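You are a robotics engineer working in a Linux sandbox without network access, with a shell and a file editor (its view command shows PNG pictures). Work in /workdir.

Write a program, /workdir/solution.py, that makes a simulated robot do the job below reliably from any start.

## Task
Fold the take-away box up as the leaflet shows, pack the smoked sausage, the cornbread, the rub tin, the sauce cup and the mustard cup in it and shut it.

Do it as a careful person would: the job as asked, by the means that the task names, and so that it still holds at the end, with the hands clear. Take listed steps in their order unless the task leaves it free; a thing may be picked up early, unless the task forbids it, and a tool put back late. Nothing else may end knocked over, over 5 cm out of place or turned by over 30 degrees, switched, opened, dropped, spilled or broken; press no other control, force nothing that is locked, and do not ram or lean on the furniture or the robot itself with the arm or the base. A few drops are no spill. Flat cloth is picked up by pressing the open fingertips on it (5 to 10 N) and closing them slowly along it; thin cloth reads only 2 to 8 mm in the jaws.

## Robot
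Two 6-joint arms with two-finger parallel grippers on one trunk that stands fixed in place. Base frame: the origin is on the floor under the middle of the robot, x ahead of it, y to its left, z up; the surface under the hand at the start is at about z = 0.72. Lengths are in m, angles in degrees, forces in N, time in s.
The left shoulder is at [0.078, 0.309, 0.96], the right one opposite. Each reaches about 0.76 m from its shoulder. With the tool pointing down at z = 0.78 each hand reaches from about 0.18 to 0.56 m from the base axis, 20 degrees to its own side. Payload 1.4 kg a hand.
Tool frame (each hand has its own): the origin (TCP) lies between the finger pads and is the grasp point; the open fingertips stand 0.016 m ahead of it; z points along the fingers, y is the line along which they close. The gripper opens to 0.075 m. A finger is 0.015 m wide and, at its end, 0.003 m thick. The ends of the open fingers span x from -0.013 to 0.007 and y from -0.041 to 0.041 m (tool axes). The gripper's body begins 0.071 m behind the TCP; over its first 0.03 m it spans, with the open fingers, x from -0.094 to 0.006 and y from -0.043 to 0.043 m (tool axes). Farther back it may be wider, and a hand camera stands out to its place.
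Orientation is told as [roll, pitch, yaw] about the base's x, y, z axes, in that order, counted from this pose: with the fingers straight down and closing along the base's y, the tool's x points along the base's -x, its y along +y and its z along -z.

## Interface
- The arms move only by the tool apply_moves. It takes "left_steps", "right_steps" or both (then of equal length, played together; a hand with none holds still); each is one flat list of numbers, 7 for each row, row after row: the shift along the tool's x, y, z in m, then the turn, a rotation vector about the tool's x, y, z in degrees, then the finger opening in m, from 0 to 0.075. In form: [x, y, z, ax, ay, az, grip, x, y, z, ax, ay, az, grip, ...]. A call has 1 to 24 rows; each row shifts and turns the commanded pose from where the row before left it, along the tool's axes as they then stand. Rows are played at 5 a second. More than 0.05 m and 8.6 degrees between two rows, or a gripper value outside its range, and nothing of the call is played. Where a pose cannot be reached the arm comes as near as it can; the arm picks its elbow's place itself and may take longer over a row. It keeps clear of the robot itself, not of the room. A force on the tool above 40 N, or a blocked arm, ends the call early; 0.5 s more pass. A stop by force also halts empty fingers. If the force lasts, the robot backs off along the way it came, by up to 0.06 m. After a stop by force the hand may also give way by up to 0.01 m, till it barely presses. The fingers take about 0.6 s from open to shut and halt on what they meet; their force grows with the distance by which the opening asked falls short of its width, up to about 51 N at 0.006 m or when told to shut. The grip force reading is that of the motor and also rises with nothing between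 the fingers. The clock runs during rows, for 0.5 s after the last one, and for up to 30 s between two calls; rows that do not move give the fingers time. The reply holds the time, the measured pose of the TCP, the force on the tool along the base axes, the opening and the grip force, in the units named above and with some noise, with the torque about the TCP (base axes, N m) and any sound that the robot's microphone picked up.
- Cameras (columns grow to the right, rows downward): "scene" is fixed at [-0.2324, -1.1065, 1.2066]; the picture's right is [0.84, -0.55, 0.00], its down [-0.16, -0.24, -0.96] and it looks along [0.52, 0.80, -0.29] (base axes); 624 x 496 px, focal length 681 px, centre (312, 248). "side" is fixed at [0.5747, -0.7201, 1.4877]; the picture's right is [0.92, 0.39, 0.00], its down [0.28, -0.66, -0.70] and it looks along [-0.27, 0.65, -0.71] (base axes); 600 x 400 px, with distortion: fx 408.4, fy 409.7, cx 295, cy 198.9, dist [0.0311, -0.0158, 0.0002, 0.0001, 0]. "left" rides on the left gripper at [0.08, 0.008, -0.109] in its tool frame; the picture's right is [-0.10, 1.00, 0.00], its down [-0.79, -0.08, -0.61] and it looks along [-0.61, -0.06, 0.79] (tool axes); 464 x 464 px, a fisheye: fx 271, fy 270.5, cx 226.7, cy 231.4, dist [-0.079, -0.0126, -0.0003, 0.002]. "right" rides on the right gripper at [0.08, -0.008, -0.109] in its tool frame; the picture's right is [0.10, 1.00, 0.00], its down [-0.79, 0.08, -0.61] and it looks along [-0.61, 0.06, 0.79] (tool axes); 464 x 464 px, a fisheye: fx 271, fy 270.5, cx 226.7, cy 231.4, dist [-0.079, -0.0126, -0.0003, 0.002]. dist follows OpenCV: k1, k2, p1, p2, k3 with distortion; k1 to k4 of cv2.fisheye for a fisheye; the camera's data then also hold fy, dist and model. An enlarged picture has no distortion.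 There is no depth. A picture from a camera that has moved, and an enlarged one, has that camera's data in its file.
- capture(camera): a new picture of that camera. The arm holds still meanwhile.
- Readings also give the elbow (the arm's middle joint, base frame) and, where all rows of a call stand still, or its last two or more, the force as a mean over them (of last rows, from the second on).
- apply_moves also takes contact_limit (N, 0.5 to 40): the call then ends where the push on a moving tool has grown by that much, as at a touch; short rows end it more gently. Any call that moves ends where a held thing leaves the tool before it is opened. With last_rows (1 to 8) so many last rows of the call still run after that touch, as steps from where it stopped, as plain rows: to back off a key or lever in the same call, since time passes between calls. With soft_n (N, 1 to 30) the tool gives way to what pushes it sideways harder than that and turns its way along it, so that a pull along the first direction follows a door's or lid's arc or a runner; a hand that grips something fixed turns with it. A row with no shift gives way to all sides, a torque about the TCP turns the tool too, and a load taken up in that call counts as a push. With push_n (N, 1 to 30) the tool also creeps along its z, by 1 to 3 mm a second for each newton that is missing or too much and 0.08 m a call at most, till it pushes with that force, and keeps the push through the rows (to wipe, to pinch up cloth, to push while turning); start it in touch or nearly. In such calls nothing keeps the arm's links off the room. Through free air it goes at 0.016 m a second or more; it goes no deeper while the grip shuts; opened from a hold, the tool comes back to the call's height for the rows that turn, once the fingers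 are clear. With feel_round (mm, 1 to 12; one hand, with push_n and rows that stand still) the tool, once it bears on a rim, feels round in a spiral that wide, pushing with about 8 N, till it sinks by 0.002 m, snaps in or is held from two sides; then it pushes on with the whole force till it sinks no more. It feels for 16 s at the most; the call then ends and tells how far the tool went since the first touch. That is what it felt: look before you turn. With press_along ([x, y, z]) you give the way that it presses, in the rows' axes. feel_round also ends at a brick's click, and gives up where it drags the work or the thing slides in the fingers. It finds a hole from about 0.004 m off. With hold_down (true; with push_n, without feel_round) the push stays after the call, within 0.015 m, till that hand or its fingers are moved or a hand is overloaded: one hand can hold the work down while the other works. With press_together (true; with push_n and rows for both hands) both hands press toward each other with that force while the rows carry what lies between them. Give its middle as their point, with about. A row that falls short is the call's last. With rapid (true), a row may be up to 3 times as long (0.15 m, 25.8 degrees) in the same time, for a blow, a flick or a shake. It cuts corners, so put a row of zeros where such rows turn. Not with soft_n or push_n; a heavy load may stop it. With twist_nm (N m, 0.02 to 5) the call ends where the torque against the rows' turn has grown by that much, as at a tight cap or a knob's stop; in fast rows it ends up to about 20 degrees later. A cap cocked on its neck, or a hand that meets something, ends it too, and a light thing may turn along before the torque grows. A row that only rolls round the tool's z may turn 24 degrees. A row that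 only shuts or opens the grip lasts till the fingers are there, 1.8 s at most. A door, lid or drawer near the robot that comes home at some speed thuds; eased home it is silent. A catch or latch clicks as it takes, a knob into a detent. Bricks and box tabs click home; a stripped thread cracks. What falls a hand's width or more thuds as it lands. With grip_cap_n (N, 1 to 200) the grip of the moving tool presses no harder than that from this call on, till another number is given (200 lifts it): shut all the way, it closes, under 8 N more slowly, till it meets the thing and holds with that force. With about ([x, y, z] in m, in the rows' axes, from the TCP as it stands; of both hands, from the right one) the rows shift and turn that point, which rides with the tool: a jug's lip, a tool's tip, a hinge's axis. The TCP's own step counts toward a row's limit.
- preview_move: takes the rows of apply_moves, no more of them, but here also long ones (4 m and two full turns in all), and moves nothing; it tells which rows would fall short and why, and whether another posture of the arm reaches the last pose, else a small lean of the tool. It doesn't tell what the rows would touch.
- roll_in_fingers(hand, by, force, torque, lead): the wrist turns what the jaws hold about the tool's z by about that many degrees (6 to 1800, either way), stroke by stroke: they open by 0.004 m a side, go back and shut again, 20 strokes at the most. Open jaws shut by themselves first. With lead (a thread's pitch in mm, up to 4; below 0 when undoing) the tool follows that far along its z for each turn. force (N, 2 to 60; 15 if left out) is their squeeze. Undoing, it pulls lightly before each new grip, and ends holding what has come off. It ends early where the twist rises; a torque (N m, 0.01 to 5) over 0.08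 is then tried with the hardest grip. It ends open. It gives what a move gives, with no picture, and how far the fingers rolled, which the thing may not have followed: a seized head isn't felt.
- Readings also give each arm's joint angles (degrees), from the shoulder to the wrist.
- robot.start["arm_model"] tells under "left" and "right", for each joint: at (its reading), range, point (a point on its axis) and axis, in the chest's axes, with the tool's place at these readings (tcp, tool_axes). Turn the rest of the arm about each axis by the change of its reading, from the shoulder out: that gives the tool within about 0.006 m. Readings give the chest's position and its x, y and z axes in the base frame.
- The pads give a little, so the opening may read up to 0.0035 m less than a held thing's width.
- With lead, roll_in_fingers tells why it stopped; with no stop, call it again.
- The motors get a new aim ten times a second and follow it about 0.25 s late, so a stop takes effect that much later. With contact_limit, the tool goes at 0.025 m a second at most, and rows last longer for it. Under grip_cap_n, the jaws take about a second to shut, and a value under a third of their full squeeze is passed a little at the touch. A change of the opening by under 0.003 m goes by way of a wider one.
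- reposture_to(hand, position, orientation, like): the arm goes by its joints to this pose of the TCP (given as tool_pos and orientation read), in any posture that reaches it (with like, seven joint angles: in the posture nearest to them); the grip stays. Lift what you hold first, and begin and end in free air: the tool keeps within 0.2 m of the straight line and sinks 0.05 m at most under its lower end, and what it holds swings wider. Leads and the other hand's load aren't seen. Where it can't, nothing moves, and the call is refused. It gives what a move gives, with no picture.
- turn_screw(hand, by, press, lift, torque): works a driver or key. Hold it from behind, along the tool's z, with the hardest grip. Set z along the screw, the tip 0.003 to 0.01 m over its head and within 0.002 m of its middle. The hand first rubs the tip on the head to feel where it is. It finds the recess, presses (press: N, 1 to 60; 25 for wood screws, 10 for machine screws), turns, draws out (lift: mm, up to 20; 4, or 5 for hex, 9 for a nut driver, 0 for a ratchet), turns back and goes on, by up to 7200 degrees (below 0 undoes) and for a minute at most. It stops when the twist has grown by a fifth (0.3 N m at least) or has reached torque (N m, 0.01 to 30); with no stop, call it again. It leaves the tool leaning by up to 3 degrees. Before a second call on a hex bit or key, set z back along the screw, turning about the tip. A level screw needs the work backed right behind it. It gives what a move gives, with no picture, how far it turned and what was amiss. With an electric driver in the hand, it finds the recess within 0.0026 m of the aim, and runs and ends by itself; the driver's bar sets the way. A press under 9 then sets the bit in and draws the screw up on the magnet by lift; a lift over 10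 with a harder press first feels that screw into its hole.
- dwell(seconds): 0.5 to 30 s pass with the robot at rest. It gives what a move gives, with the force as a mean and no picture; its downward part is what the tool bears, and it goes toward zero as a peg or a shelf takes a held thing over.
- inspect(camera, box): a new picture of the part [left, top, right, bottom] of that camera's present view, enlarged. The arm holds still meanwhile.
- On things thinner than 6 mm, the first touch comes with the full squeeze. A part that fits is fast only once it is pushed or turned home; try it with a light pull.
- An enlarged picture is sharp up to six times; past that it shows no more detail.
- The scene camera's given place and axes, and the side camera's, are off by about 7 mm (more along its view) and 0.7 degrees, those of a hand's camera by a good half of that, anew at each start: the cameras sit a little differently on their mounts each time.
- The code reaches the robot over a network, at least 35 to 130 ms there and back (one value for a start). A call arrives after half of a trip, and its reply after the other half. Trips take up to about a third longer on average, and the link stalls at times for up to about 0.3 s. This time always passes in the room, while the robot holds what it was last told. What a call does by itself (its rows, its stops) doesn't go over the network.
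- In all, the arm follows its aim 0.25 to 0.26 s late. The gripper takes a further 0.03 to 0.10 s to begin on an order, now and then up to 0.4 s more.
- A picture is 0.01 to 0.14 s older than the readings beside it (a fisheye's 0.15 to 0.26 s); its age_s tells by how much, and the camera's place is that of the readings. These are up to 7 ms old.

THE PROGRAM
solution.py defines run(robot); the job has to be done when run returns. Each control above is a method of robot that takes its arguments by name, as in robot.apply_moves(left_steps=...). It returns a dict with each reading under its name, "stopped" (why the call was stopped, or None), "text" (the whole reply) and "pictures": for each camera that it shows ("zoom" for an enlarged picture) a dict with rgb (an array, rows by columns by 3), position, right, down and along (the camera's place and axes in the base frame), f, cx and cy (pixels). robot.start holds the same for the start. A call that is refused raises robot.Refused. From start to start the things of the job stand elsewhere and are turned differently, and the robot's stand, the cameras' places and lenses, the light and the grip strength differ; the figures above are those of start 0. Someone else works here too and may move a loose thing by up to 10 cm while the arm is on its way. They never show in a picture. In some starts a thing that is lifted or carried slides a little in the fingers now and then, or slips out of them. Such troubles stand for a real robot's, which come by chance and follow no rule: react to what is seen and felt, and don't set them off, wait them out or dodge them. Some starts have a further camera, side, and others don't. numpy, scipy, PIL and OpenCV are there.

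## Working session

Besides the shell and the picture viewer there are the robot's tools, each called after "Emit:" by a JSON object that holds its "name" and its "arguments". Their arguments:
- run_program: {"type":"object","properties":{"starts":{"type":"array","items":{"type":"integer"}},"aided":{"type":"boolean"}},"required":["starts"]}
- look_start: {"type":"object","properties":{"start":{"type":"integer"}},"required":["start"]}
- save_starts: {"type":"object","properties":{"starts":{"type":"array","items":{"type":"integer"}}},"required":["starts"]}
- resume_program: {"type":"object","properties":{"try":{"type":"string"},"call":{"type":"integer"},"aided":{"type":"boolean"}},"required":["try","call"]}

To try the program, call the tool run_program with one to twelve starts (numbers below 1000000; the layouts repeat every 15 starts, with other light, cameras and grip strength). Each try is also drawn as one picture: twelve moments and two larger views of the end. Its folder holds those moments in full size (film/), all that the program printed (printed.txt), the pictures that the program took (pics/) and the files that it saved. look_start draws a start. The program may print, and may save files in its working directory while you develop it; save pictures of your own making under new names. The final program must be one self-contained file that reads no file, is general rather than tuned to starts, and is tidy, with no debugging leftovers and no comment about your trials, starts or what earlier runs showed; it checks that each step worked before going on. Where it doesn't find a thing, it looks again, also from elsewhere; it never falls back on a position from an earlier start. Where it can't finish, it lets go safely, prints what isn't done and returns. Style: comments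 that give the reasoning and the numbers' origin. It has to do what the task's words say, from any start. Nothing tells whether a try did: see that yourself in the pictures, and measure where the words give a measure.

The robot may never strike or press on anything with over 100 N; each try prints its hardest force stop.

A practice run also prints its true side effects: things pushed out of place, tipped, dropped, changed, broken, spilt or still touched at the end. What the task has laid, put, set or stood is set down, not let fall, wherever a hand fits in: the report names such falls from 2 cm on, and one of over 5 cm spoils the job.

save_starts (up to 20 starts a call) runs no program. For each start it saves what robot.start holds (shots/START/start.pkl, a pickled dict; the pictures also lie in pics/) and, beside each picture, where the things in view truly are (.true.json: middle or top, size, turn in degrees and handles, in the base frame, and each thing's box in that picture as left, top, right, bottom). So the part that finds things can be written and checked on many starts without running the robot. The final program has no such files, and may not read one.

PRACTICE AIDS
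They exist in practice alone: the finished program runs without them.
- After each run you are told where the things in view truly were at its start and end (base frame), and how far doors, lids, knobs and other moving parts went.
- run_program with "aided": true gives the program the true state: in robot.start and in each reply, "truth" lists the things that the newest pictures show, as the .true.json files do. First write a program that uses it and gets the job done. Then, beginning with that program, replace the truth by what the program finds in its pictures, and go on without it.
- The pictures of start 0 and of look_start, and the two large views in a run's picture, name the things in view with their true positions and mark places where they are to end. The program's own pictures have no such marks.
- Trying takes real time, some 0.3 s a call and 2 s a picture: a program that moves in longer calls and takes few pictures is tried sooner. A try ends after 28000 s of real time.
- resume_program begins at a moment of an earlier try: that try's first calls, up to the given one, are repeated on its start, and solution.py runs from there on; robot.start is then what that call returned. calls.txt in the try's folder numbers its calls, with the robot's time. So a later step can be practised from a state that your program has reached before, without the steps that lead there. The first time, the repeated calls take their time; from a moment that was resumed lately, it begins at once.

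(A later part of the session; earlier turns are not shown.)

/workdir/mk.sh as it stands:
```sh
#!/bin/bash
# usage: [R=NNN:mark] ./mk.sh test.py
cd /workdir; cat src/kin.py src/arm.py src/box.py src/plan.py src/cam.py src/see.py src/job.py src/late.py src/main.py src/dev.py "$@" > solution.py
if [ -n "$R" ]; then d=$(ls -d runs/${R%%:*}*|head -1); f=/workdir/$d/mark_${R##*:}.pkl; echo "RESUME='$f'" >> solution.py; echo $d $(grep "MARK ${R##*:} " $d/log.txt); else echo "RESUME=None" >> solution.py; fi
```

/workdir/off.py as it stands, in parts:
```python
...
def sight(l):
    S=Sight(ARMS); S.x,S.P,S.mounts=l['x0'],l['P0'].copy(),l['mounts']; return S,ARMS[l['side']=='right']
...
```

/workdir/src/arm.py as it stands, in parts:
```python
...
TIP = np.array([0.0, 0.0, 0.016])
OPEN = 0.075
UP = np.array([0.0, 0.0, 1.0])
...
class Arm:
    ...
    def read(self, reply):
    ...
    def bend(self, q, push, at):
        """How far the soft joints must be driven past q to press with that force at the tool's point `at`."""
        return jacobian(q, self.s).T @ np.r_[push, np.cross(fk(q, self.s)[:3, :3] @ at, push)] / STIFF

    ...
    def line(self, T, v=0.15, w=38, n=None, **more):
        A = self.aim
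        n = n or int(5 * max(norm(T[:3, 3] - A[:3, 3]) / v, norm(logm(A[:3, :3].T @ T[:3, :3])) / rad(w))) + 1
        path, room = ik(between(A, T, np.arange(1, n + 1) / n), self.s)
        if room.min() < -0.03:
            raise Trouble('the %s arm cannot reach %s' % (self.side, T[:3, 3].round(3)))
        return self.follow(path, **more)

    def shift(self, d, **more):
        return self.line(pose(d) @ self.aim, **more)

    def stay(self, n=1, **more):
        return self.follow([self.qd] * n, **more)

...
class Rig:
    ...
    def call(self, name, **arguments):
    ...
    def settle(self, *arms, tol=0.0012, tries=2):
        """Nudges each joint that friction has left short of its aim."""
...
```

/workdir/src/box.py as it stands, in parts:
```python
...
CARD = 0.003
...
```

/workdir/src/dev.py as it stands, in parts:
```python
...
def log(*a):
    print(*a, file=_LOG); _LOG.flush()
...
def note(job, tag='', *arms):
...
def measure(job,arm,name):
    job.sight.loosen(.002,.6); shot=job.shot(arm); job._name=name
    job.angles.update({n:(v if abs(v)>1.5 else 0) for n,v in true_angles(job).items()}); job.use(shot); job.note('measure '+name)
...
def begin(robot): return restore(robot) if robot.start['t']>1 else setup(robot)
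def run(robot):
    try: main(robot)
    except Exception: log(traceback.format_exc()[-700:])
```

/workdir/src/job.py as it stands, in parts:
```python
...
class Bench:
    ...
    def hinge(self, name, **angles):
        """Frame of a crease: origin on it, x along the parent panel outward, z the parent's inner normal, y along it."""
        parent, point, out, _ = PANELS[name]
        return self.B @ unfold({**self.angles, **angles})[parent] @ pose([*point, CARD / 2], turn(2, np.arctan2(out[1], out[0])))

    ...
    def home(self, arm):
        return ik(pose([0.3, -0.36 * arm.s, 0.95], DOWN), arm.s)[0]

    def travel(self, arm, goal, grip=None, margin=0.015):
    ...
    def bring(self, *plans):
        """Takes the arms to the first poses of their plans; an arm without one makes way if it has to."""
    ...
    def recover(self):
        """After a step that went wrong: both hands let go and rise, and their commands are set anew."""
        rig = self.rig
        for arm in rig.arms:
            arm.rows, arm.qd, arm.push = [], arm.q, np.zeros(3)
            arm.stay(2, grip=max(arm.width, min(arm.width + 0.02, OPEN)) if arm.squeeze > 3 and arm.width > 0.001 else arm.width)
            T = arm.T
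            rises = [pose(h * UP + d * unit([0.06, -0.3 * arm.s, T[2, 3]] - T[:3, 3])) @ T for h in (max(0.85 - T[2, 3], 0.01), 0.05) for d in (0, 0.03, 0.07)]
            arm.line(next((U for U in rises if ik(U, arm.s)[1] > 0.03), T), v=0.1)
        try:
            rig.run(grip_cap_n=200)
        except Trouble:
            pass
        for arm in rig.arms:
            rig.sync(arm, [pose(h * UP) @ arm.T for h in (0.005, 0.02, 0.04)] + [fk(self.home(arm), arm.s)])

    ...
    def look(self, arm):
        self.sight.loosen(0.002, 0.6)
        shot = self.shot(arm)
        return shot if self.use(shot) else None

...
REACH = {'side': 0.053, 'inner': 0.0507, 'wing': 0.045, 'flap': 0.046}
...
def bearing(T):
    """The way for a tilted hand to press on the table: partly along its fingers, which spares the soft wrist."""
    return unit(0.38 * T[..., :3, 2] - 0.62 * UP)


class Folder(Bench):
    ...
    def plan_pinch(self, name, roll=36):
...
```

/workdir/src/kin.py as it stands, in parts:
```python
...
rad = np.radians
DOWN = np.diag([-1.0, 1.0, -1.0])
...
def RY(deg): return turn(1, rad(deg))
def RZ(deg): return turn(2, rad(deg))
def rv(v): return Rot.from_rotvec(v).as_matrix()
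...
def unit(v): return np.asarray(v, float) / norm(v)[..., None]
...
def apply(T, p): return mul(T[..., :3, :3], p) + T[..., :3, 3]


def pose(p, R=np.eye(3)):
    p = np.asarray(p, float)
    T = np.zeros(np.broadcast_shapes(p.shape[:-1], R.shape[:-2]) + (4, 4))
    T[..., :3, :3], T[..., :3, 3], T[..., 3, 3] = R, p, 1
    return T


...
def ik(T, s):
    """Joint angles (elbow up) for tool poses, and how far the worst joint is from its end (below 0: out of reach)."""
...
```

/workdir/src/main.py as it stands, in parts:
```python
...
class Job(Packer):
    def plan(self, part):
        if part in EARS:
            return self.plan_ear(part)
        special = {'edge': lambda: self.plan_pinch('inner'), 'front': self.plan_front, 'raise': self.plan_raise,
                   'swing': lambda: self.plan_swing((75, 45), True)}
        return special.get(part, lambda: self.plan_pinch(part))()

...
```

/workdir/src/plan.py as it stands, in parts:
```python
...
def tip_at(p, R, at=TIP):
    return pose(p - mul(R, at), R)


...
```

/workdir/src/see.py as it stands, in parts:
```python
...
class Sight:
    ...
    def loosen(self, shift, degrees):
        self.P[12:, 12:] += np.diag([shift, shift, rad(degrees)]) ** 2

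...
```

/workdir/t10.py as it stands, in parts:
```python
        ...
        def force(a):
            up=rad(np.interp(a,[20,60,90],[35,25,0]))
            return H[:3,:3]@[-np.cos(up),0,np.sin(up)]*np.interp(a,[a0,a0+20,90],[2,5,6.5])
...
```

```bash
cd /workdir; sed -n 6,20p runs/038_start20/log.txt | cut -c1-170; grep -n "def fold(" -A42 runs/038_start20/solution.py | cut -c1-190; grep -n "def pinch_up" -A32 runs/038_start20/solution.py | cut -c1-190
```

```text
PLAN pinch side+ 0.27 [('l', 0.18)]
  look l 84 0.82 [-5. -4.  2.] [-0.4  0.1  1.4]
14 t28 shut l 163,-0,7/108,-0,9 e 9,-0,8 F 2,-0,23 w56 g8 |  | dB 7,-1 0
15 t32 rolled l 143,2,38/107,1,12 e 3,1,8 F 0,-2,17 w45 g0 | side+=11 
  look l 75 0.85 [-3.  2. -3.] [-0.2 -0.3 -1.7]
18 t34 measure side+ |  
PLAN pinch side+ 0.16 [('l', 0.16)]
24 t46 shut l 162,-1,4/112,-1,5 e 10,-1,5 F 1,0,21 w51 g12 |  | dB 6,-1 1
25 t49 rolled l 149,1,35/109,1,7 e 6,1,6 F 2,-1,18 w49 g10 | side+=49 
  look l 70 0.80 [-5.  0. -1.] [-0.  -0.1 -0.3]
29 t56 measure side+ | side+=24 
PLAN fold side+ 1.80 [('r', 1.44), ('l', 0.02)]
  look l 66 0.81 [ 0. -7. -1.] [0.2 0.1 0.2]
  look r 37 0.90 [ 4.  7. -1.] [ 0.3 -0.3  0.8]
34 t68 measure side+ |  
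959:    def fold(self, name, stroke, hold, end, wait=7):
960-        """Pushes a panel, whose edge is off the table, round its crease and holds it there while the crease sets."""
961-        arm, reach, length = stroke.arm, REACH[name.rstrip('+-')], LENGTH[name.rstrip('+-')]
962-        self.bring(hold, stroke)
963-        self.press(hold)
964-        self.measure(arm, name)
965-        H, first, kept = self.hinge(name), self.angles[name], 0.64 * (end - 8)
966-        R, along = (self.B @ stroke.T[2])[:3, :3], apply(inv(H) @ self.B @ stroke.T[2], TIP)[1]
967-        at = lambda angles: self.sweep(H, R[None], reach, angles, along)[0]
968-        ready = pose(0.01 * H[:3, 0]) @ at([first])[0]
969-        arm.line(pose(0.012 * UP) @ ready).line(ready, v=0.04)
970-        self.rig.settle(arm)
971-        self.note('ready', arm, hold.arm)
972-
973-        def force(a, kept):
974-            need = CREASE * length * (a - kept) / (reach - 0.013 * (a > 90))
975-            up = min(90 - a, np.interp(a, [20, 60, 90], [35, 25, 0]))
976-            return H[:3, :3] @ [-np.cos(rad(up)), 0, np.sin(rad(up))] * (1.5 + need / max(np.sin(rad(a + up)), 0.7))
977-
978-        def felt():
979-            A = np.arange(60, 181.0)
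980-            tips, tip = apply(inv(H) @ at(A), TIP), apply(inv(H) @ arm.T, TIP)
981-            return np.interp(np.arctan2(tip[2], tip[0]) % (2 * np.pi), np.arctan2(tips[:, 2], tips[:, 0]), A)
982-
983-        A = np.linspace(first, end, 15)
984-        arm.line(at([first])[0], n=2, push=-2.5 * H[:3, 0])
985-        for a, T in zip(A, at(A)):
986-            arm.line(T, n=1, push=force(a, max(first, 0.5 * (a - 12))))
987-        self.rig.run()
988-        self.note('end felt %.0f' % felt(), arm, hold.arm)
989-        aim = end
990-        for _ in range(3):
991-            miss = end - felt()
992-            if miss < 3:
993-                break
994-            aim += min(miss, 12)
995-            arm.line(at([aim])[0], n=2, push=force(aim, 0.5 * (aim - 12)))
996-            self.rig.run()
997-            self.note('more felt %.0f' % felt(), arm)
998-        self.rig.call('dwell', seconds=wait)
999-        self.note('dwell felt %.0f' % felt(), arm)
1000-        A = np.linspace(aim, kept - 12, 6)[1:]
1001-        for a, T in zip(A, at(A)):
891:    def pinch_up(self, name, plan, roll=36):
892-        """Lifts a flat panel with one hand: one fingertip pins the card inside the crease, the other squeezes
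893-        the panel's cut edge and takes it along as the hand rolls."""
894-        arm, side = plan.arm, 1 - 2 * (plan.index % 2)
895-        self.bring(plan)
896-        self.look(arm)
897-        H, T, inner = self.hinge(name), self.B @ plan.T[1], TIP + [0, side * OPEN / 2, 0]
898-        arm.line(pose(0.02 * UP) @ T)
899-        self.rig.settle(arm)
900-        arm.line(tip_at(apply(T, inner), rv(rad(2.3) * H[:3, 1]) @ T[:3, :3], inner), v=0.04)
901-        arm.stay(3, push=-11 * UP, at=TIP + 0.3 * (inner - TIP)).stay(1)
902-        arm.grip = REACH[name.rstrip('+-')] - 0.008
903-        arm.stay(4)
904-        self.rig.run(grip_cap_n=13)
905-        self.note('shut', arm)
906-        at = TIP + [0, side * arm.width / 2, 0]
907-        spot, R = apply(arm.aim, at), arm.aim[:3, :3]
908-        arm.stay(3, push=-14 * UP)
909-        for a in np.r_[1.5, 3, 4.5, 6, np.linspace(6, roll, 9)[1:]]:
910-            arm.line(tip_at(spot, rv(-rad(a) * H[:3, 1]) @ R, at), n=1, at=TIP + min(a / 6, 1) * (at - TIP))
911-        self.rig.run()
912-        self.note('rolled', arm)
913-        held = arm.squeeze > 3
914-        if held:
915-            self.rig.call('dwell', seconds=3)
916-        arm.grip = OPEN
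917-        arm.stay(2, push=np.zeros(3)).shift(0.015 * UP + 0.008 * H[:3, 0])
918-        self.rig.run(grip_cap_n=200)
919-        arm.line(self.B @ plan.T[0])
920-        self.measure(arm, name)
921-
922-    def sweep(self, H, R, reach, angles, along=0.0, overlap=0.013, thick=0.004):
923-        """Tool poses (one row of them for each orientation R) at which the shut fingertips have pushed a panel of
```

```bash
cd /workdir; grep 'aim\|fingers' runs/041_start22/log.txt | cut -c1-150 | head -20; grep -h 'shut \|rolled' runs/04[01]_*/log.txt | cut -c1-120 | head -24
```

```text
   fingers [-0.02 -0.59 -0.81] [ 0.02  0.81 -0.59]
36 t62 aim 85 lag [-8. 11.] extra [-1.2  2.7] slid 2 r 125,29,50 e 13,-6,7 F 11,2,6 w0 g44 | side+=61 
37 t63 aim 108 lag [-17. -23.] extra [-3.  -2.9] slid 3 r 70,31,53 e -24,-4,9 F 6,1,2 w0 g44 | side+=123 
38 t64 aim 126 lag [  8. -10.] extra [-1.8 -5.5] slid 1 r 79,52,27 e -3,17,-12 F 1,-1,1 w0 g44 | side+=59 
39 t65 aim 138 lag [23. -3.] extra [ 1.7 -6. ] slid 1 r 91,54,17 e 16,19,-18 F 2,1,1 w0 g44 |  
   fingers [-0.17 -0.37 -0.91] [-0.01  0.93 -0.37]
56 t89 aim 85 lag [-2. -8.] extra [-0.3 -2.1] slid 1 r 103,33,46 e -8,-2,3 F 4,2,0 w0 g44 | side+=91 
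57 t90 aim 108 lag [-2. -4.] extra [-0.7 -3. ] slid 0 r 90,33,44 e -4,-2,1 F 5,0,2 w0 g44 | side+=109 
58 t91 aim 126 lag [10.  3.] extra [ 0.8 -2.2] slid 1 r 90,36,33 e 9,1,-6 F 5,-0,2 w0 g44 | side+=117 
59 t92 aim 138 lag [15.  2.] extra [ 3.  -1.8] slid 1 r 87,37,25 e 13,2,-9 F 6,0,4 w0 g44 | side+=130 
60 t93 aim 148 lag [16.  3.] extra [ 4. -1.] slid 1 r 84,37,23 e 15,2,-6 F 9,2,10 w0 g44 | side+=136 backE+=-3 frontE+=-3 
61 t94 aim 148 lag [15.  3.] extra [ 4.  -0.2] slid 1 r 83,37,23 e 14,2,-5 F 9,1,8 w0 g43 | side+=138 backE+=-6 frontE+=-6 
62 t96 aim 148 lag [15.  3.] extra [4.  0.4] slid 1 r 83,38,22 e 14,3,-6 F 10,1,9 w0 g44 | backE+=-7 frontE+=-7 
63 t97 aim 148 lag [13.  2.] extra [4.  0.9] slid 3 r 82,37,23 e 14,2,-5 F 9,2,8 w0 g44 |  
64 t98 aim 148 lag [13.  1.] extra [4.  1.2] slid 2 r 82,38,22 e 13,3,-6 F 10,1,9 w0 g44 | side+=139 backE+=-8 frontE+=-9 
   fingers [-0.43 -0.4  -0.81] [ 0.18  0.84 -0.51]
80 t122 aim 108 lag [-7. -5.] extra [-1.1 -1.3] slid 1 r 86,-4,48 e -7,-4,5 F 3,1,1 w0 g44 | side+=114 
81 t123 aim 126 lag [-3. -2.] extra [-1.6 -1.8] slid 1 r 76,-2,40 e -4,-2,2 F 3,-1,3 w0 g44 | side+=130 
82 t124 aim 138 lag [1. 2.] extra [-1.4 -1.4] slid 1 r 75,-2,34 e 2,-2,1 F 3,2,9 w0 g44 | side+=137 backE+=-3 frontE+=-3 
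83 t125 aim 148 lag [3. 4.] extra [-1.  -0.4] slid 1 r 73,-2,30 e 5,-2,2 F 6,3,14 w0 g44 | side+=142 backE+=-14 frontE+=-14 
17 t32 shut l 160,-2,3/101,-2,5 e 4,-2,4 F 3,-2,22 w59 g10 |  | dB 5,-0 1
18 t35 rolled l 138,-0,31/101,-1,6 e -3,-1,0 F -0,-1,16 w45 g0 | side+=4 
29 t53 shut l 160,-2,2/104,-2,4 e 5,-2,3 F 1,-3,22 w56 g8 |  | dB 4,-1 0
30 t56 rolled l 143,-2,30/106,-2,4 e 2,-2,0 F 0,-2,16 w46 g0 | side+=11 
41 t75 shut l 160,-33,-0/109,-33,2 e 7,-3,1 F 1,0,20 w50 g12 |  | dB 6,-1 1
42 t79 rolled l 148,-32,30/108,-32,3 e 5,-2,2 F 2,0,16 w48 g10 | side+=48 
83 t150 shut l -108,4,3/-155,4,1 e -5,4,2 F -3,1,15 w48 g8 | side-=2 side+=92 
84 t154 rolled l -99,2,3/-136,3,28 e 6,2,1 F 1,0,16 w45 g0 | side-=0 
95 t170 shut l -107,4,2/-155,4,0 e -4,4,1 F -2,2,14 w48 g9 | side-=1 | dB -3,-0 0
96 t174 rolled l -100,0,2/-137,1,27 e 5,0,0 F 1,0,16 w44 g0 | side-=0 
107 t190 shut l -108,3,2/-156,3,-0 e -5,3,1 F -4,3,16 w48 g9 | side-=1 | dB -3,-1 0
108 t194 rolled l -98,1,2/-135,1,26 e 7,1,-0 F 3,-0,17 w45 g0 | side-=0 
119 t210 shut l -107,-26,2/-153,-26,0 e -3,4,1 F -0,0,12 w46 g8 | side-=1 
120 t214 rolled l -99,-28,1/-135,-27,25 e 6,3,-1 F 1,0,16 w44 g0 | side-=0 
17 t31 shut l 163,-1,4/110,-0,6 e 10,-0,5 F 3,0,21 w53 g10 |  | dB 7,-1 0
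18 t34 rolled l 146,1,33/110,0,7 e 5,1,4 F 1,-1,16 w45 g0 | side+=8 
29 t52 shut l 162,-0,2/111,0,4 e 10,0,3 F 1,0,20 w51 g10 |  | dB 6,-2 1
30 t56 rolled l 149,1,34/108,1,5 e 6,1,4 F 1,-0,17 w49 g9 | side+=46 
89 t159 shut l -100,3,3/-158,3,-0 e -2,3,1 F -5,1,16 w57 g9 |  | dB -2,-1 0
90 t163 rolled l -94,-1,3/-131,-0,27 e 10,-1,-2 F 4,-0,17 w44 g0 | side-=6 
101 t181 shut l -102,2,3/-159,2,1 e -4,2,2 F 3,-1,13 w57 g9 | side+=94 | dB -2,-0 -1
102 t184 rolled l -98,-1,4/-139,-2,30 e 4,-1,0 F 1,-0,17 w48 g9 | side-=43 
17 t31 shut l 159,-5,2/108,-5,4 e 6,-5,3 F 1,0,22 w51 g9 |  | dB 6,-0 0
18 t35 rolled l 148,-4,35/108,-4,6 e 5,-4,5 F 1,-2,18 w49 g15 | side+=38 
```

```bash
cd /workdir; cat > t18.py <<'E'
def limit(arm,T,P,at,deg=8.5):
    q=ik(T,arm.s)[0]; b=np.degrees(np.abs(arm.bend(q,-P*UP,at))).max(); return P*min(1,deg/b)
def pinch2(job,name,plan,P,cap,roll=30):
    self=job; arm,side=plan.arm,1-2*(plan.index%2); rig=job.rig
    H,T,inner=self.hinge(name),self.B@plan.T[1],TIP+[0,side*OPEN/2,0]
    T=pose(0.0065*abs(T[2,0])*UP+.0015*UP)@T
    arm.line(pose(0.015*UP)@T); rig.settle(arm)
    arm.line(tip_at(apply(T,inner),rv(rad(2.3)*H[:3,1])@T[:3,:3],inner),v=0.04)
    reach=REACH[name.rstrip('+-')]; w=OPEN-.011; at=TIP+[0,side*w/2,0]
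    arm.stay(3,push=-5*UP,at=TIP+.3*(at-TIP)); rig.run(grip_cap_n=8); self.note('down lean%.0f'%np.degrees(np.arcsin(T[2,0])),arm)
    arm.stay(1,grip=w); rig.run(); self.note('closed',arm)
    spot,R=apply(arm.T,at),arm.T[:3,:3]
    arm.line(tip_at(spot,R,at),n=3,push=-limit(arm,arm.T,P,at)*UP,at=TIP+.75*(at-TIP)); rig.run(grip_cap_n=cap); self.note('press %.0f'%-arm.push[2],arm)
    arm.stay(1,grip=reach-.006); rig.run(); self.note('shut',arm)
    for A in ((1.5,3,4.5,6),(9,12,15,18),np.linspace(18,roll,5)[1:]):
        for a in A:
            T=tip_at(spot,rv(-rad(a)*H[:3,1])@R,at); arm.line(T,n=1,push=-limit(arm,T,P,at)*UP,at=TIP+min(.75+a/12,1)*(at-TIP))
        rig.run(); self.note('roll %d P%.0f'%(a,-arm.push[2]),arm)
    if arm.squeeze>3: rig.call('dwell',seconds=3)
    arm.grip=OPEN; arm.stay(2,push=np.zeros(3)).shift(0.015*UP+0.008*H[:3,0]); rig.run(grip_cap_n=200)
    arm.line(self.B@plan.T[0]); self.measure(arm,name)
def friction(job,arm,lean):
    rig=job.rig; c=apply(job.B,[0,0,CARD]); az=np.degrees(np.arctan2(c[1]+.3*arm.s,c[0]-.06))
    T=tip_at(c+UP*.0065*abs(np.sin(rad(lean))),RZ(az)@RY(lean)@DOWN); U=pose(.06*UP)@T
    job.travel(arm,ik(U,arm.s)[0],OPEN); job.look(arm); arm.line(pose(.01*UP)@T); rig.settle(arm); arm.line(T,v=.04).stay(3,push=-16*UP,at=TIP); rig.run(); job.note('FRIC lean %d'%lean,arm)
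    o=[]
    for cap in (3,5,7,9,11,13,16):
        arm.stay(1,grip=.02); rig.run(grip_cap_n=cap); o.append('%d:w%.0f g%.1f F%.0f'%(cap,arm.width*1e3,arm.squeeze,arm.force[2]))
        if arm.width<.035: break
    log('  ',*o)
    arm.stay(2,push=0*UP).line(U); rig.run(); arm.stay(1,grip=OPEN); rig.run(grip_cap_n=200); job.look(arm)
def main(robot):
    job,rig,L,R=begin(robot); x,y=job.B[:2,3]; yaw=np.degrees(job.sight.x[14])%360
    k=0 if x<.37 else 1 if yaw<165 else 2 if y>.06 else 3
    V=[(22,8),(22,11),(16,7),(26,10)]
    try:
        job.travel(R,job.home(R)); friction(job,L,(0,-24,-10,-35)[k] if k else 15)
    except Trouble as e: log('TROUBLE',e); job.recover()
    n=0
    for name in ('side+','side-','flap','wing+','wing-'):
        for t in range(2):
            best=job.plan_pinch(name,30)
            if best[0]>6 or job.angles[name]>8: break
            P,cap=V[(k+n)%4]; n+=1; log('TRY',name,P,cap,'%.1f'%best[0])
            try: job.bring(best[1]); job.look(best[1].arm); pinch2(job,name,best[1],P,cap)
            except Trouble as e: log('TROUBLE',e); job.recover(); job.sight.loosen(.01,3); job.measure(R,'floor'); job.measure(L,'floor')
E
python3 - <<'E'
s=open('/workdir/src/job.py').read()
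s=s.replace("return unit(0.38 * T[..., :3, 2] - 0.62 * UP)","return unit(0.0 * T[..., :3, 2] - 0.62 * UP)")
s=s.replace("arm.stay(2, grip=max(arm.width, min(arm.width + 0.02, OPEN)) if arm.squeeze > 3 and arm.width > 0.001 else arm.width)","arm.stay(3, grip=min(arm.width + 0.03, OPEN) if arm.width > 0.001 else 0)")
open('/workdir/src/job.py','w').write(s)
E
./mk.sh t18.py
```

```text
(no output)
```

Emit:
{"name": "run_program", "arguments": {"starts": [4,10,6,22], "aided": true}}

```text
start 4: the program ran to its end; ended at 145 s after 94 calls; force stops 1, the hardest at 40 N; side effects: none; picture: runs/051_start4/film.png
truly, at the start (base frame, m): take-away box middle [0.339, 0.024, 0.721], turned -167.0 degrees; smoked sausage middle [0.375, 0.336, 0.739], turned -139.0 degrees; take-away box inside top [0.339, 0.022, 0.723], turned -167.0 degrees; cornbread middle [0.466, 0.414, 0.741], turned 131.0 degrees; rub tin middle [0.451, -0.429, 0.739], turned -88.0 degrees; sauce cup middle [0.281, -0.434, 0.742], turned -88.0 degrees; mustard cup middle [0.366, -0.432, 0.742], turned -88.0 degrees; take-away box lid middle [0.388, -0.197, 0.721], turned to 0.0 degrees (shut 90.0, open 0.0); take-away box right lid wing middle [0.274, -0.226, 0.721], turned to 0.0 degrees (shut 90.0, open 0.0); take-away box back wall middle [0.364, -0.089, 0.721], turned to -0.0 degrees (shut 90.0, open 0.0); take-away box right side middle [0.214, -0.004, 0.721], turned to 0.0 degrees (shut 90.0, open 0.0); take-away box lid flap middle [0.411, -0.301, 0.721], turned to 0.0 degrees (shut 90.0, open 0.0); take-away box right back ear middle [0.239, -0.116, 0.721], turned to 0.0 degrees (shut 90.0, open 0.0); take-away box right front ear middle [0.189, 0.108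, 0.721], turned to -0.0 degrees (shut 90.0, open 0.0); take-away box front wall middle [0.314, 0.137, 0.721], turned to -0.0 degrees (shut 90.0, open 0.0); take-away box left lid wing middle [0.504, -0.175, 0.721], turned to 0.0 degrees (shut 90.0, open 0.0)
truly, at the end (base frame, m): take-away box middle [0.348, 0.021, 0.721], turned -168.0 degrees; smoked sausage middle [0.375, 0.336, 0.739], turned -139.0 degrees; take-away box inside top [0.348, 0.02, 0.723], turned -168.0 degrees; cornbread middle [0.466, 0.414, 0.741], turned 131.0 degrees; rub tin middle [0.451, -0.429, 0.739], turned -88.0 degrees; sauce cup middle [0.281, -0.434, 0.742], turned -88.0 degrees; mustard cup middle [0.366, -0.432, 0.742], turned -88.0 degrees; take-away box lid flap middle [0.416, -0.304, 0.722], turned to 0.2 degrees (shut 90.0, open 0.0); take-away box lid middle [0.394, -0.2, 0.721], turned to -0.0 degrees (shut 90.0, open 0.0); sauce board middle [0.366, -0.432, 0.724], turned -88.0 degrees; take-away box right lid wing middle [0.28, -0.228, 0.722], turned to 0.2 degrees (shut 90.0, open 0.0); take-away box left lid wing middle [0.51, -0.179, 0.722], turned to 0.2 degrees (shut 90.0, open 0.0); take-away box back wall middle [0.372, -0.092, 0.721], turned to -0.0 degrees (shut 90.0, open 0.0); serving board middle [0.409, 0.365, 0.725], turned 131.0 degrees; take-away box right back ear middle [0.246, -0.118, 0.722], turned to 0.0 degrees (shut 90.0, open 0.0); take-away box left back ear middle [0.497, -0.065, 0.722], turned to 0.1 degrees (shut 90.0, open 0.0)
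truly, parts that move: take-away box lid turns from 90 (shut) to 0 (open) degrees: 0 at the start, -0.1 to 0 on the way, -0 at the end; take-away box right lid wing turns from 90 (shut) to 0 (open) degrees: 0 at the start, 0 to 0.2 on the way, 0.2 at the end; take-away box back wall turns from 90 (shut) to 0 (open) degrees: -0 at the start, -0 to 0.1 on the way, -0 at the end; take-away box right side turns from 90 (shut) to 0 (open) degrees: 0 at the start, 0 to 0 on the way, 0 at the end; take-away box lid flap turns from 90 (shut) to 0 (open) degrees: 0 at the start, 0 to 7.9 on the way, 0.2 at the end; take-away box right back ear turns from 90 (shut) to 0 (open) degrees: 0 at the start, 0 to 0 on the way, 0 at the end; take-away box right front ear turns from 90 (shut) to 0 (open) degrees: -0 at the start, -0 to -0 on the way, 0 at the end; take-away box front wall turns from 90 (shut) to 0 (open) degrees: -0 at the start, -0 to -0 on the way, 0 at the end

start 10: the program ran to its end; ended at 189 s after 115 calls; force stops 0; side effects: none; picture: runs/051_start10/film.png
truly, at the start (base frame, m): take-away box middle [0.432, -0.004, 0.721], turned 148.0 degrees; smoked sausage middle [0.33, 0.303, 0.739], turned -172.0 degrees; take-away box inside top [0.431, -0.005, 0.723], turned 148.0 degrees; cornbread middle [0.449, 0.319, 0.741], turned 98.0 degrees; rub tin middle [0.548, -0.436, 0.739], turned -99.0 degrees; sauce cup middle [0.381, -0.409, 0.742], turned -99.0 degrees; mustard cup middle [0.465, -0.423, 0.742], turned -99.0 degrees; take-away box left lid wing middle [0.411, -0.261, 0.721], turned to 0.0 degrees (shut 90.0, open 0.0); sauce board middle [0.465, -0.423, 0.724], turned -99.0 degrees; take-away box lid flap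 middle [0.256, -0.286, 0.721], turned to 0.0 degrees (shut 90.0, open 0.0); take-away box lid middle [0.312, -0.196, 0.721], turned to -0.0 degrees (shut 90.0, open 0.0); serving board middle [0.375, 0.309, 0.725], turned 98.0 degrees; take-away box left back ear middle [0.48, -0.169, 0.721], turned to 0.0 degrees (shut 90.0, open 0.0); take-away box back wall middle [0.371, -0.102, 0.721], turned to -0.0 degrees (shut 90.0, open 0.0); take-away box right lid wing middle [0.211, -0.137, 0.721], turned to 0.0 degrees (shut 90.0, open 0.0); take-away box left side middle [0.541, -0.072, 0.721], turned to 0.0 degrees (shut 90.0, open 0.0)
truly, at the end (base frame, m): take-away box middle [0.431, -0.003, 0.722], turned 149.0 degrees; smoked sausage middle [0.33, 0.303, 0.739], turned -172.0 degrees; take-away box inside top [0.43, -0.004, 0.723], turned 149.0 degrees; cornbread middle [0.449, 0.319, 0.741], turned 98.0 degrees; rub tin middle [0.548, -0.436, 0.739], turned -99.0 degrees; sauce cup middle [0.381, -0.409, 0.742], turned -99.0 degrees; mustard cup middle [0.465, -0.423, 0.742], turned -99.0 degrees; take-away box left lid wing middle [0.412, -0.26, 0.728], turned to 17.4 degrees (shut 90.0, open 0.0); take-away box lid middle [0.314, -0.196, 0.721], turned to 0.0 degrees (shut 90.0, open 0.0); take-away box left back ear middle [0.481, -0.167, 0.724], turned to 0.2 degrees (shut 90.0, open 0.0); take-away box lid flap middle [0.259, -0.287, 0.722], turned to 0.1 degrees (shut 90.0, open 0.0); sauce board middle [0.465, -0.423, 0.724], turned -99.0 degrees; take-away box back wall middle [0.371, -0.102, 0.722], turned to -0.0 degrees (shut 90.0, open 0.0); serving board middle [0.375, 0.309, 0.725], turned 98.0 degrees; take-away box right lid wing middle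 [0.212, -0.138, 0.721], turned to -0.0 degrees (shut 90.0, open 0.0); take-away box left side middle [0.541, -0.069, 0.723], turned to 4.2 degrees (shut 90.0, open 0.0)
truly, parts that move: take-away box left lid wing turns from 90 (shut) to 0 (open) degrees: 0 at the start, 0 to 42 on the way, 17.4 at the end; take-away box lid flap turns from 90 (shut) to 0 (open) degrees: 0 at the start, 0 to 0.1 on the way, 0.1 at the end; take-away box lid turns from 90 (shut) to 0 (open) degrees: -0 at the start, -0.1 to 0.1 on the way, 0 at the end; take-away box left back ear turns from 90 (shut) to 0 (open) degrees: 0 at the start, 0 to 0.2 on the way, 0.2 at the end; take-away box back wall turns from 90 (shut) to 0 (open) degrees: -0 at the start, -0.1 to 0.2 on the way, -0 at the end; take-away box right lid wing turns from 90 (shut) to 0 (open) degrees: 0 at the start, 0 to 0 on the way, -0 at the end; take-away box left side turns from 90 (shut) to 0 (open) degrees: 0 at the start, 0 to 20.4 on the way, 4.2 at the end; take-away box right front ear turns from 90 (shut) to 0 (open) degrees: -0 at the start, -0 to -0 on the way, -0 at the end

start 6: the program ran to its end; ended at 206 s after 131 calls; force stops 0; side effects: none; picture: runs/051_start6/film.png
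truly, at the start (base frame, m): take-away box middle [0.408, 0.085, 0.721], turned -168.0 degrees; smoked sausage middle [0.326, 0.518, 0.739], turned 67.0 degrees; take-away box inside top [0.408, 0.083, 0.723], turned -168.0 degrees; cornbread middle [0.28, 0.407, 0.741], turned -23.0 degrees; rub tin middle [0.462, -0.332, 0.739], turned -89.0 degrees; sauce cup middle [0.292, -0.336, 0.742], turned -89.0 degrees; mustard cup middle [0.377, -0.334, 0.742], turned -89.0 degrees; take-away box right back ear middle [0.307, -0.055, 0.721], turned to 0.0 degrees (shut 90.0, open 0.0); take-away box right lid wing middle [0.341, -0.165, 0.721], turned to 0.0 degrees (shut 90.0, open 0.0); take-away box back wall middle [0.432, -0.029, 0.721], turned to -0.0 degrees (shut 90.0, open 0.0); take-away box lid middle [0.456, -0.137, 0.721], turned to 0.0 degrees (shut 90.0, open 0.0); take-away box right side middle [0.282, 0.057, 0.721], turned to 0.0 degrees (shut 90.0, open 0.0); take-away box right front ear middle [0.258, 0.17, 0.721], turned to -0.0 degrees (shut 90.0, open 0.0); take-away box lid flap middle [0.478, -0.24, 0.721], turned to 0.0 degrees (shut 90.0, open 0.0); take-away box front wall middle [0.383, 0.198, 0.721], turned to -0.0 degrees (shut 90.0, open 0.0); take-away box wall top middle [0.377, 0.227, 0.721], turned to -0.0 degrees (shut 90.0, open 0.0)
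truly, at the end (base frame, m): take-away box middle [0.408, 0.079, 0.722], turned -168.0 degrees; smoked sausage middle [0.326, 0.518, 0.739], turned 67.0 degrees; take-away box inside top [0.408, 0.078, 0.723], turned -168.0 degrees; cornbread middle [0.28, 0.407, 0.741], turned -23.0 degrees; rub tin middle [0.462, -0.333, 0.739], turned -89.0 degrees; sauce cup middle [0.292, -0.337, 0.742], turned -89.0 degrees; mustard cup middle [0.377, -0.335, 0.742], turned -89.0 degrees; take-away box lid flap middle [0.478, -0.246, 0.722], turned to 0.2 degrees (shut 90.0, open 0.0); take-away box left side middle [0.533, 0.106, 0.724], turned to 4.4 degrees (shut 90.0, open 0.0); take-away box left front ear middle [0.509, 0.219, 0.724], turned to 0.0 degrees (shut 90.0, open 0.0); take-away box lid middle [0.456, -0.142, 0.721], turned to 0.0 degrees (shut 90.0, open 0.0); take-away box left lid wing middle [0.572, -0.12, 0.722], turned to 0.2 degrees (shut 90.0, open 0.0); take-away box front wall middle [0.383, 0.192, 0.722], turned to 0.0 degrees (shut 90.0, open 0.0); take-away box left back ear middle [0.557, -0.006, 0.724], turned to 0.0 degrees (shut 90.0, open 0.0); sauce board middle [0.377, -0.335, 0.724], turned -89.0 degrees; take-away box wall top middle [0.377, 0.222, 0.722], turned to -0.0 degrees (shut 90.0, open 0.0)
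truly, parts that move: take-away box right back ear turns from 90 (shut) to 0 (open) degrees: 0 at the start, 0 to 0.1 on the way, 0.1 at the end; take-away box right lid wing turns from 90 (shut) to 0 (open) degrees: 0 at the start, 0 to 0.2 on the way, 0.2 at the end; take-away box back wall turns from 90 (shut) to 0 (open) degrees: -0 at the start, -0 to 0.1 on the way, -0 at the end; take-away box lid turns from 90 (shut) to 0 (open) degrees: 0 at the start, 0 to 0 on the way, 0 at the end; take-away box right side turns from 90 (shut) to 0 (open) degrees: 0 at the start, 0 to 34.8 on the way, 14.7 at the end; take-away box right front ear turns from 90 (shut) to 0 (open) degrees: -0 at the start, -0 to -0 on the way, 0 at the end; take-away box lid flap turns from 90 (shut) to 0 (open) degrees: 0 at the start, 0 to 7.1 on the way, 0.2 at the end; take-away box front wall turns from 90 (shut) to 0 (open) degrees: -0 at the start, -0 to 0.1 on the way, 0 at the end

start 22: the program ran to its end; ended at 187 s after 116 calls; force stops 0; side effects: none; picture: runs/051_start22/film.png
truly, at the start (base frame, m): take-away box middle [0.418, -0.008, 0.721], turned -179.0 degrees; smoked sausage middle [0.302, 0.27, 0.739], turned -102.0 degrees; take-away box inside top [0.418, -0.009, 0.723], turned -179.0 degrees; cornbread middle [0.327, 0.388, 0.741], turned 168.0 degrees; rub tin middle [0.532, -0.447, 0.739], turned -91.0 degrees; sauce cup middle [0.362, -0.442, 0.742], turned -91.0 degrees; mustard cup middle [0.447, -0.445, 0.742], turned -91.0 degrees; take-away box right front ear middle [0.287, 0.104, 0.721], turned to -0.0 degrees (shut 90.0, open 0.0); take-away box right side middle [0.289, -0.011, 0.721], turned to 0.0 degrees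 (shut 90.0, open 0.0); take-away box front wall middle [0.415, 0.108, 0.721], turned to -0.0 degrees (shut 90.0, open 0.0); take-away box wall top middle [0.414, 0.138, 0.721], turned to -0.0 degrees (shut 90.0, open 0.0); take-away box inner wall middle [0.414, 0.167, 0.721], turned to -0.0 degrees (shut 90.0, open 0.0); sauce board middle [0.447, -0.445, 0.724], turned -91.0 degrees; take-away box right back ear middle [0.292, -0.126, 0.721], turned to 0.0 degrees (shut 90.0, open 0.0); take-away box left front ear middle [0.543, 0.11, 0.721], turned to -0.0 degrees (shut 90.0, open 0.0); take-away box back wall middle [0.42, -0.123, 0.721], turned to -0.0 degrees (shut 90.0, open 0.0)
truly, at the end (base frame, m): take-away box middle [0.415, -0.014, 0.722], turned -179.0 degrees; smoked sausage middle [0.302, 0.27, 0.739], turned -102.0 degrees; take-away box inside top [0.415, -0.015, 0.723], turned -179.0 degrees; cornbread middle [0.327, 0.388, 0.741], turned 168.0 degrees; rub tin middle [0.532, -0.447, 0.739], turned -91.0 degrees; sauce cup middle [0.362, -0.442, 0.742], turned -91.0 degrees; mustard cup middle [0.447, -0.445, 0.742], turned -91.0 degrees; take-away box left lid wing middle [0.535, -0.242, 0.729], turned to 20.5 degrees (shut 90.0, open 0.0); take-away box right side middle [0.288, -0.016, 0.728], turned to 14.1 degrees (shut 90.0, open 0.0); take-away box right front ear middle [0.287, 0.099, 0.728], turned to 0.0 degrees (shut 90.0, open 0.0); take-away box left back ear middle [0.545, -0.127, 0.722], turned to 0.0 degrees (shut 90.0, open 0.0); take-away box lid middle [0.419, -0.24, 0.721], turned to 0.0 degrees (shut 90.0, open 0.0); take-away box front wall middle [0.414, 0.102, 0.722], turned to 0.0 degrees (shut 90.0, open 0.0); take-away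 box back wall middle [0.417, -0.13, 0.721], turned to -0.0 degrees (shut 90.0, open 0.0); take-away box right back ear middle [0.29, -0.131, 0.728], turned to 0.1 degrees (shut 90.0, open 0.0); leaflet middle [0.703, -0.141, 0.853], turned -101.0 degrees
truly, parts that move: take-away box right front ear turns from 90 (shut) to 0 (open) degrees: -0 at the start, -0 to -0 on the way, 0 at the end; take-away box right side turns from 90 (shut) to 0 (open) degrees: 0 at the start, 0 to 33.9 on the way, 14.1 at the end; take-away box front wall turns from 90 (shut) to 0 (open) degrees: -0 at the start, -0 to -0 on the way, 0 at the end; take-away box wall top turns from 90 (shut) to 0 (open) degrees: -0 at the start, -0 to -0 on the way, -0 at the end; take-away box inner wall turns from 90 (shut) to 0 (open) degrees: -0 at the start, -0 to -0 on the way, -0 at the end; take-away box right back ear turns from 90 (shut) to 0 (open) degrees: 0 at the start, 0 to 0.1 on the way, 0.1 at the end; take-away box left front ear turns from 90 (shut) to 0 (open) degrees: -0 at the start, -0 to -0 on the way, -0 at the end; take-away box back wall turns from 90 (shut) to 0 (open) degrees: -0 at the start, -0.1 to 0.1 on the way, -0 at the end
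```

```bash
cd /workdir; for s in 4 10 6 22; do echo == $s; grep -v 'look\|survey\|press\|down' runs/051_start$s/log.txt | sed -E 's/^[0-9]+ t[0-9]+ //; s/ e [-0-9,]+//; s/,-?[0-9]+,(-?[0-9]+)([/ ])/,\1\2/g; s/measure [a-z+-]+ \|/=>/' | cut -c1-150 | awk '/^TRY|^FRIC|^  /{printf "\n"} {printf "%s; ",$0}' | sed 's/ |  ;/;/g; s/ | / /g' | cut -c1-420; done
```

```text
== 4

FRIC lean 15 l 29,4/-35,4 F 1,21 w75 g0; STOP stopped in row 1 (left hand): the force on the tool passed its limit at 40 N (the readings are from after the stop); the commanded pose is now th; TROUBLE a move fell short: stopped in row 1 (left hand): the force on the tool passed its limit at 40 N (the readings are from after the stop); the co; 
TRY side- 22 8 0.1; closed l -93,4/-156,2 F 4,5 w63 g0; shut l -93,2/-155,-1 F 2,26 w62 g7; roll 6 P22 l -94,2/-155,6 F -2,23 w61 g6 side-=8 ; roll 18 P22 l -94,3/-138,16 F 0,21 w46 g0 side-=0 dB -2,-1 0; roll 30 P22 l -92,2/-133,24 F 0,21 w46 g0; =>  ; 
TRY side- 22 11 0.0; closed l -93,5/-156,2 F 4,5 w64 g1; shut l -92,2/-155,-1 F -0,25 w63 g10; roll 6 P22 l -93,2/-155,6 F -2,23 w62 g9 side-=8 ; roll 18 P22 l -92,2/-138,15 F -0,23 w48 g0 side-=1 ; roll 30 P22 l -92,2/-132,23 F 1,22 w46 g0; =>  ; 
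TRY flap 16 7 0.1; closed r 1,1/1,4 F 1,7 w64 g1  dB -1,2 0; shut r 1,1/1,3 F 1,20 w61 g6; roll 6 P16 r -0,8/0,4 F -3,16 w60 g5 flap=8 ; roll 18 P16 r 1,15/1,5 F -1,14 w40 g0 flap=0 dB -1,2 0; roll 30 P16 r 0,23/0,5 F 1,17 w39 g0; =>  ; 
TRY flap 26 10 0.0; closed r -1,2/-1,5 F 2,8 w64 g2  dB -0,3 0; shut r 1,1/1,3 F -0,28 w62 g8; roll 6 P26 r 3,5/3,2 F -2,27 w62 g8 flap=8 ; roll 18 P26 r 3,16/3,3 F -1,26 w49 g0 flap=0 ; roll 30 P26 r 1,23/1,4 F -1,29 w40 g0; =>  ; 
== 10

FRIC lean -24 l 10,2/-1,1 F 1,21 w75 g0; 
   3:w69 g3.7 F23 5:w69 g3.4 F22 7:w66 g4.9 F22 9:w53 g4.0 F20 11:w44 g6.0 F23 13:w34 g6.2 F21; 
TRY side+ 22 11 0.3; closed r 95,4/159,1 F 0,9 w64 g1  dB 4,-1 0; shut r 99,1/161,-1 F -1,24 w62 g10; roll 6 P22 r 98,1/159,5 F 1,20 w61 g9 side+=6 ; roll 18 P22 r 99,1/157,18 F 1,24 w60 g10 side+=22 ; roll 30 P22 r 98,1/148,30 F -1,22 w58 g7 side+=37 ; => side+=16 ; 
TRY side- 16 7 0.7; closed r -157,2/-93,5 F 1,6 w64 g2  dB -2,-0 0; shut r -154,-1/-100,2 F 1,17 w54 g6  dB 2,1 0; roll 6 P16 r -154,6/-100,3 F -3,16 w54 g4 side-=7 ; roll 18 P16 r -145,16/-101,3 F -1,15 w46 g0 side-=0 ; roll 30 P16 r -139,24/-99,3 F -2,14 w46 g0; =>  ; 
TRY side- 26 10 0.6; closed r -155,1/-92,4 F 2,6 w64 g2  dB -2,-0 0; shut r -153,-5/-94,-2 F 1,26 w59 g6; roll 6 P22 r -153,2/-96,-1 F -2,22 w56 g12 side-=7 ; roll 18 P22 r -149,14/-96,-1 F -1,21 w56 g8 side-=20 ; roll 30 P22 r -136,20/-95,-1 F -1,20 w46 g0 side-=4 ; =>  ; 
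TRY wing- 22 8 0.1; closed r -145,1/-81,3 F 2,6 w64 g4; shut r -144,-2/-84,1 F 2,22 w60 g6; roll 6 P22 r -138,6/-86,2 F -1,20 w52 g0; roll 18 P22 r -124,13/-87,3 F -0,19 w38 g0; roll 30 P22 r -120,20/-86,3 F -1,16 w38 g0; =>  ; 
TRY wing- 22 11 0.0; closed r -146,0/-82,3 F 1,6 w64 g3  dB -1,2 1; shut r -144,-2/-82,1 F 4,24 w62 g10; roll 6 P22 r -145,6/-83,2 F -2,20 w62 g8 wing-=9 ; roll 18 P22 r -140,18/-81,2 F -1,21 w60 g10 wing-=27 ; roll 30 P22 r -133,29/-86,3 F -3,13 w54 g5 wing-=42 ; => wing-=17 ; 
== 6

FRIC lean -10 l 24,3/-28,3 F -1,22 w75 g0; 
   3:w73 g4.8 F23 5:w73 g5.0 F24 7:w73 g5.0 F22 9:w68 g5.1 F22 11:w55 g6.0 F21 13:w47 g5.8 F22 16:w39 g5.8 F21; 
TRY side+ 16 7 0.2; closed l 160,3/95,5 F -0,14 w65 g2  dB 3,-1 1; shut l 158,2/102,5 F -1,13 w56 g6; roll 6 P16 l 158,8/103,4 F 3,21 w55 g4 side+=7 ; roll 18 P16 l 150,18/106,5 F 0,19 w46 g0 side+=0 ; roll 30 P16 l 144,28/103,5 F -1,16 w46 g0; =>  ; 
TRY side+ 26 10 0.2; closed l 158,2/94,5 F 0,11 w65 g2  dB 4,-1 0; shut l 161,-0/104,2 F -3,27 w57 g7; roll 6 P26 l 161,3/104,-1 F 3,30 w57 g6 side+=7 ; roll 18 P26 l 157,15/104,-0 F 2,29 w56 g7 side+=20 ; roll 30 P26 l 148,30/101,3 F -0,29 w55 g6 side+=35 ; => side+=15 ; 
TRY side- 22 8 0.7; closed l -93,3/-156,1 F 0,5 w63 g0; shut l -92,1/-154,-1 F -2,23 w62 g11; roll 6 P22 l -92,2/-154,6 F -2,22 w62 g9 side-=8 ; roll 18 P22 l -92,1/-136,13 F -0,22 w46 g0 side-=3 dB -2,-1 0; roll 30 P22 l -91,1/-131,23 F 0,20 w45 g0; =>  ; 
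TRY side- 22 11 0.6; closed l -93,5/-157,2 F 3,6 w64 g1; shut l -93,2/-154,-0 F 1,24 w61 g10  dB -2,-1 0; roll 6 P22 l -93,2/-154,7 F -3,24 w61 g8 side-=10 ; roll 18 P22 l -95,2/-140,15 F -1,22 w47 g0 side-=4 ; roll 30 P22 l -93,1/-134,23 F 0,21 w46 g0; =>  ; 
TRY flap 16 7 0.9; closed r -31,2/-31,4 F 4,8 w64 g0  dB 1,4 0; shut r -31,1/-30,3 F -3,16 w61 g6; roll 6 P16 r -31,6/-31,3 F -1,19 w60 g4 flap=7 ; roll 18 P16 r -30,15/-30,3 F -0,18 w43 g0 flap=0 dB 0,2 0; roll 30 P16 r -30,22/-30,4 F 2,17 w39 g0; =>  ; 
TRY flap 26 10 0.7; closed r -32,2/-32,4 F 2,8 w64 g2  dB -2,1 -1; shut r -31,-1/-31,1 F -1,25 w62 g9; roll 6 P23 r -30,4/-29,1 F -3,24 w61 g8 flap=7 ; roll 18 P23 r -31,14/-31,2 F -1,26 w42 g0 flap=0 ; roll 30 P23 r -31,21/-31,2 F 1,26 w39 g0; =>  ; 
== 22

FRIC lean -35 l 29,5/-22,5 F 2,23 w75 g0; 
   3:w72 g3.3 F24 5:w72 g3.3 F24 7:w70 g5.9 F23 9:w70 g6.0 F23 11:w54 g3.4 F22 13:w44 g4.4 F22 16:w35 g2.8 F20; 
TRY side+ 26 10 0.7; closed l 157,2/93,5 F -0,12 w64 g2; shut l 162,0/106,2 F -3,27 w56 g7; roll 6 P26 l 162,3/106,-2 F 3,30 w56 g6 side+=6 ; roll 18 P26 l 159,16/106,-0 F 2,29 w55 g9 side+=20 ; roll 30 P25 l 148,31/101,4 F -1,28 w54 g7 side+=34 ; => side+=14 ; 
TRY flap 22 8 0.9; closed r -3,1/-2,4 F 1,6 w64 g1  dB 1,2 1; shut r -2,-1/-2,2 F 1,25 w55 g6; roll 6 P22 r -1,5/-1,2 F -2,23 w55 g5 flap=8 ; roll 18 P22 r -1,14/-1,3 F -1,24 w42 g0 flap=0 ; roll 30 P22 r -2,21/-1,2 F -1,24 w39 g0; =>  ; 
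TRY flap 22 11 0.8; closed r -5,0/-5,3 F 1,6 w64 g1  dB 0,3 -1; shut r -4,-2/-3,1 F -0,30 w61 g9; roll 6 P22 r -3,4/-3,2 F -2,22 w61 g7 flap=7 ; roll 18 P22 r -4,18/-3,2 F -0,25 w59 g10 flap=25 ; roll 30 P22 r -4,28/-4,3 F -1,23 w54 g6 flap=42 ; => flap=17 ; 
TRY wing- 16 7 1.8; closed r -142,1/-76,5 F 4,5 w65 g0; shut r -140,-0/-77,3 F -4,16 w63 g10; roll 6 P16 r -142,7/-79,3 F -3,16 w63 g8 wing-=9 ; roll 18 P16 r -123,14/-84,4 F -1,15 w41 g0 wing-=0 ; roll 30 P16 r -118,21/-84,3 F -2,15 w38 g0; =>  ; 
TRY wing- 26 10 1.4; closed r -142,1/-79,4 F 3,6 w63 g0; shut r -141,-3/-81,0 F 2,27 w59 g10; roll 6 P23 r -140,4/-82,0 F -4,24 w59 g9 wing-=10 ; roll 18 P23 r -137,17/-82,-0 F -3,22 w57 g6 wing-=28 ; roll 30 P24 r -129,26/-82,-0 F -4,19 w54 g6 wing-=44 ; => wing-=20 dB 2,1 0; 
```

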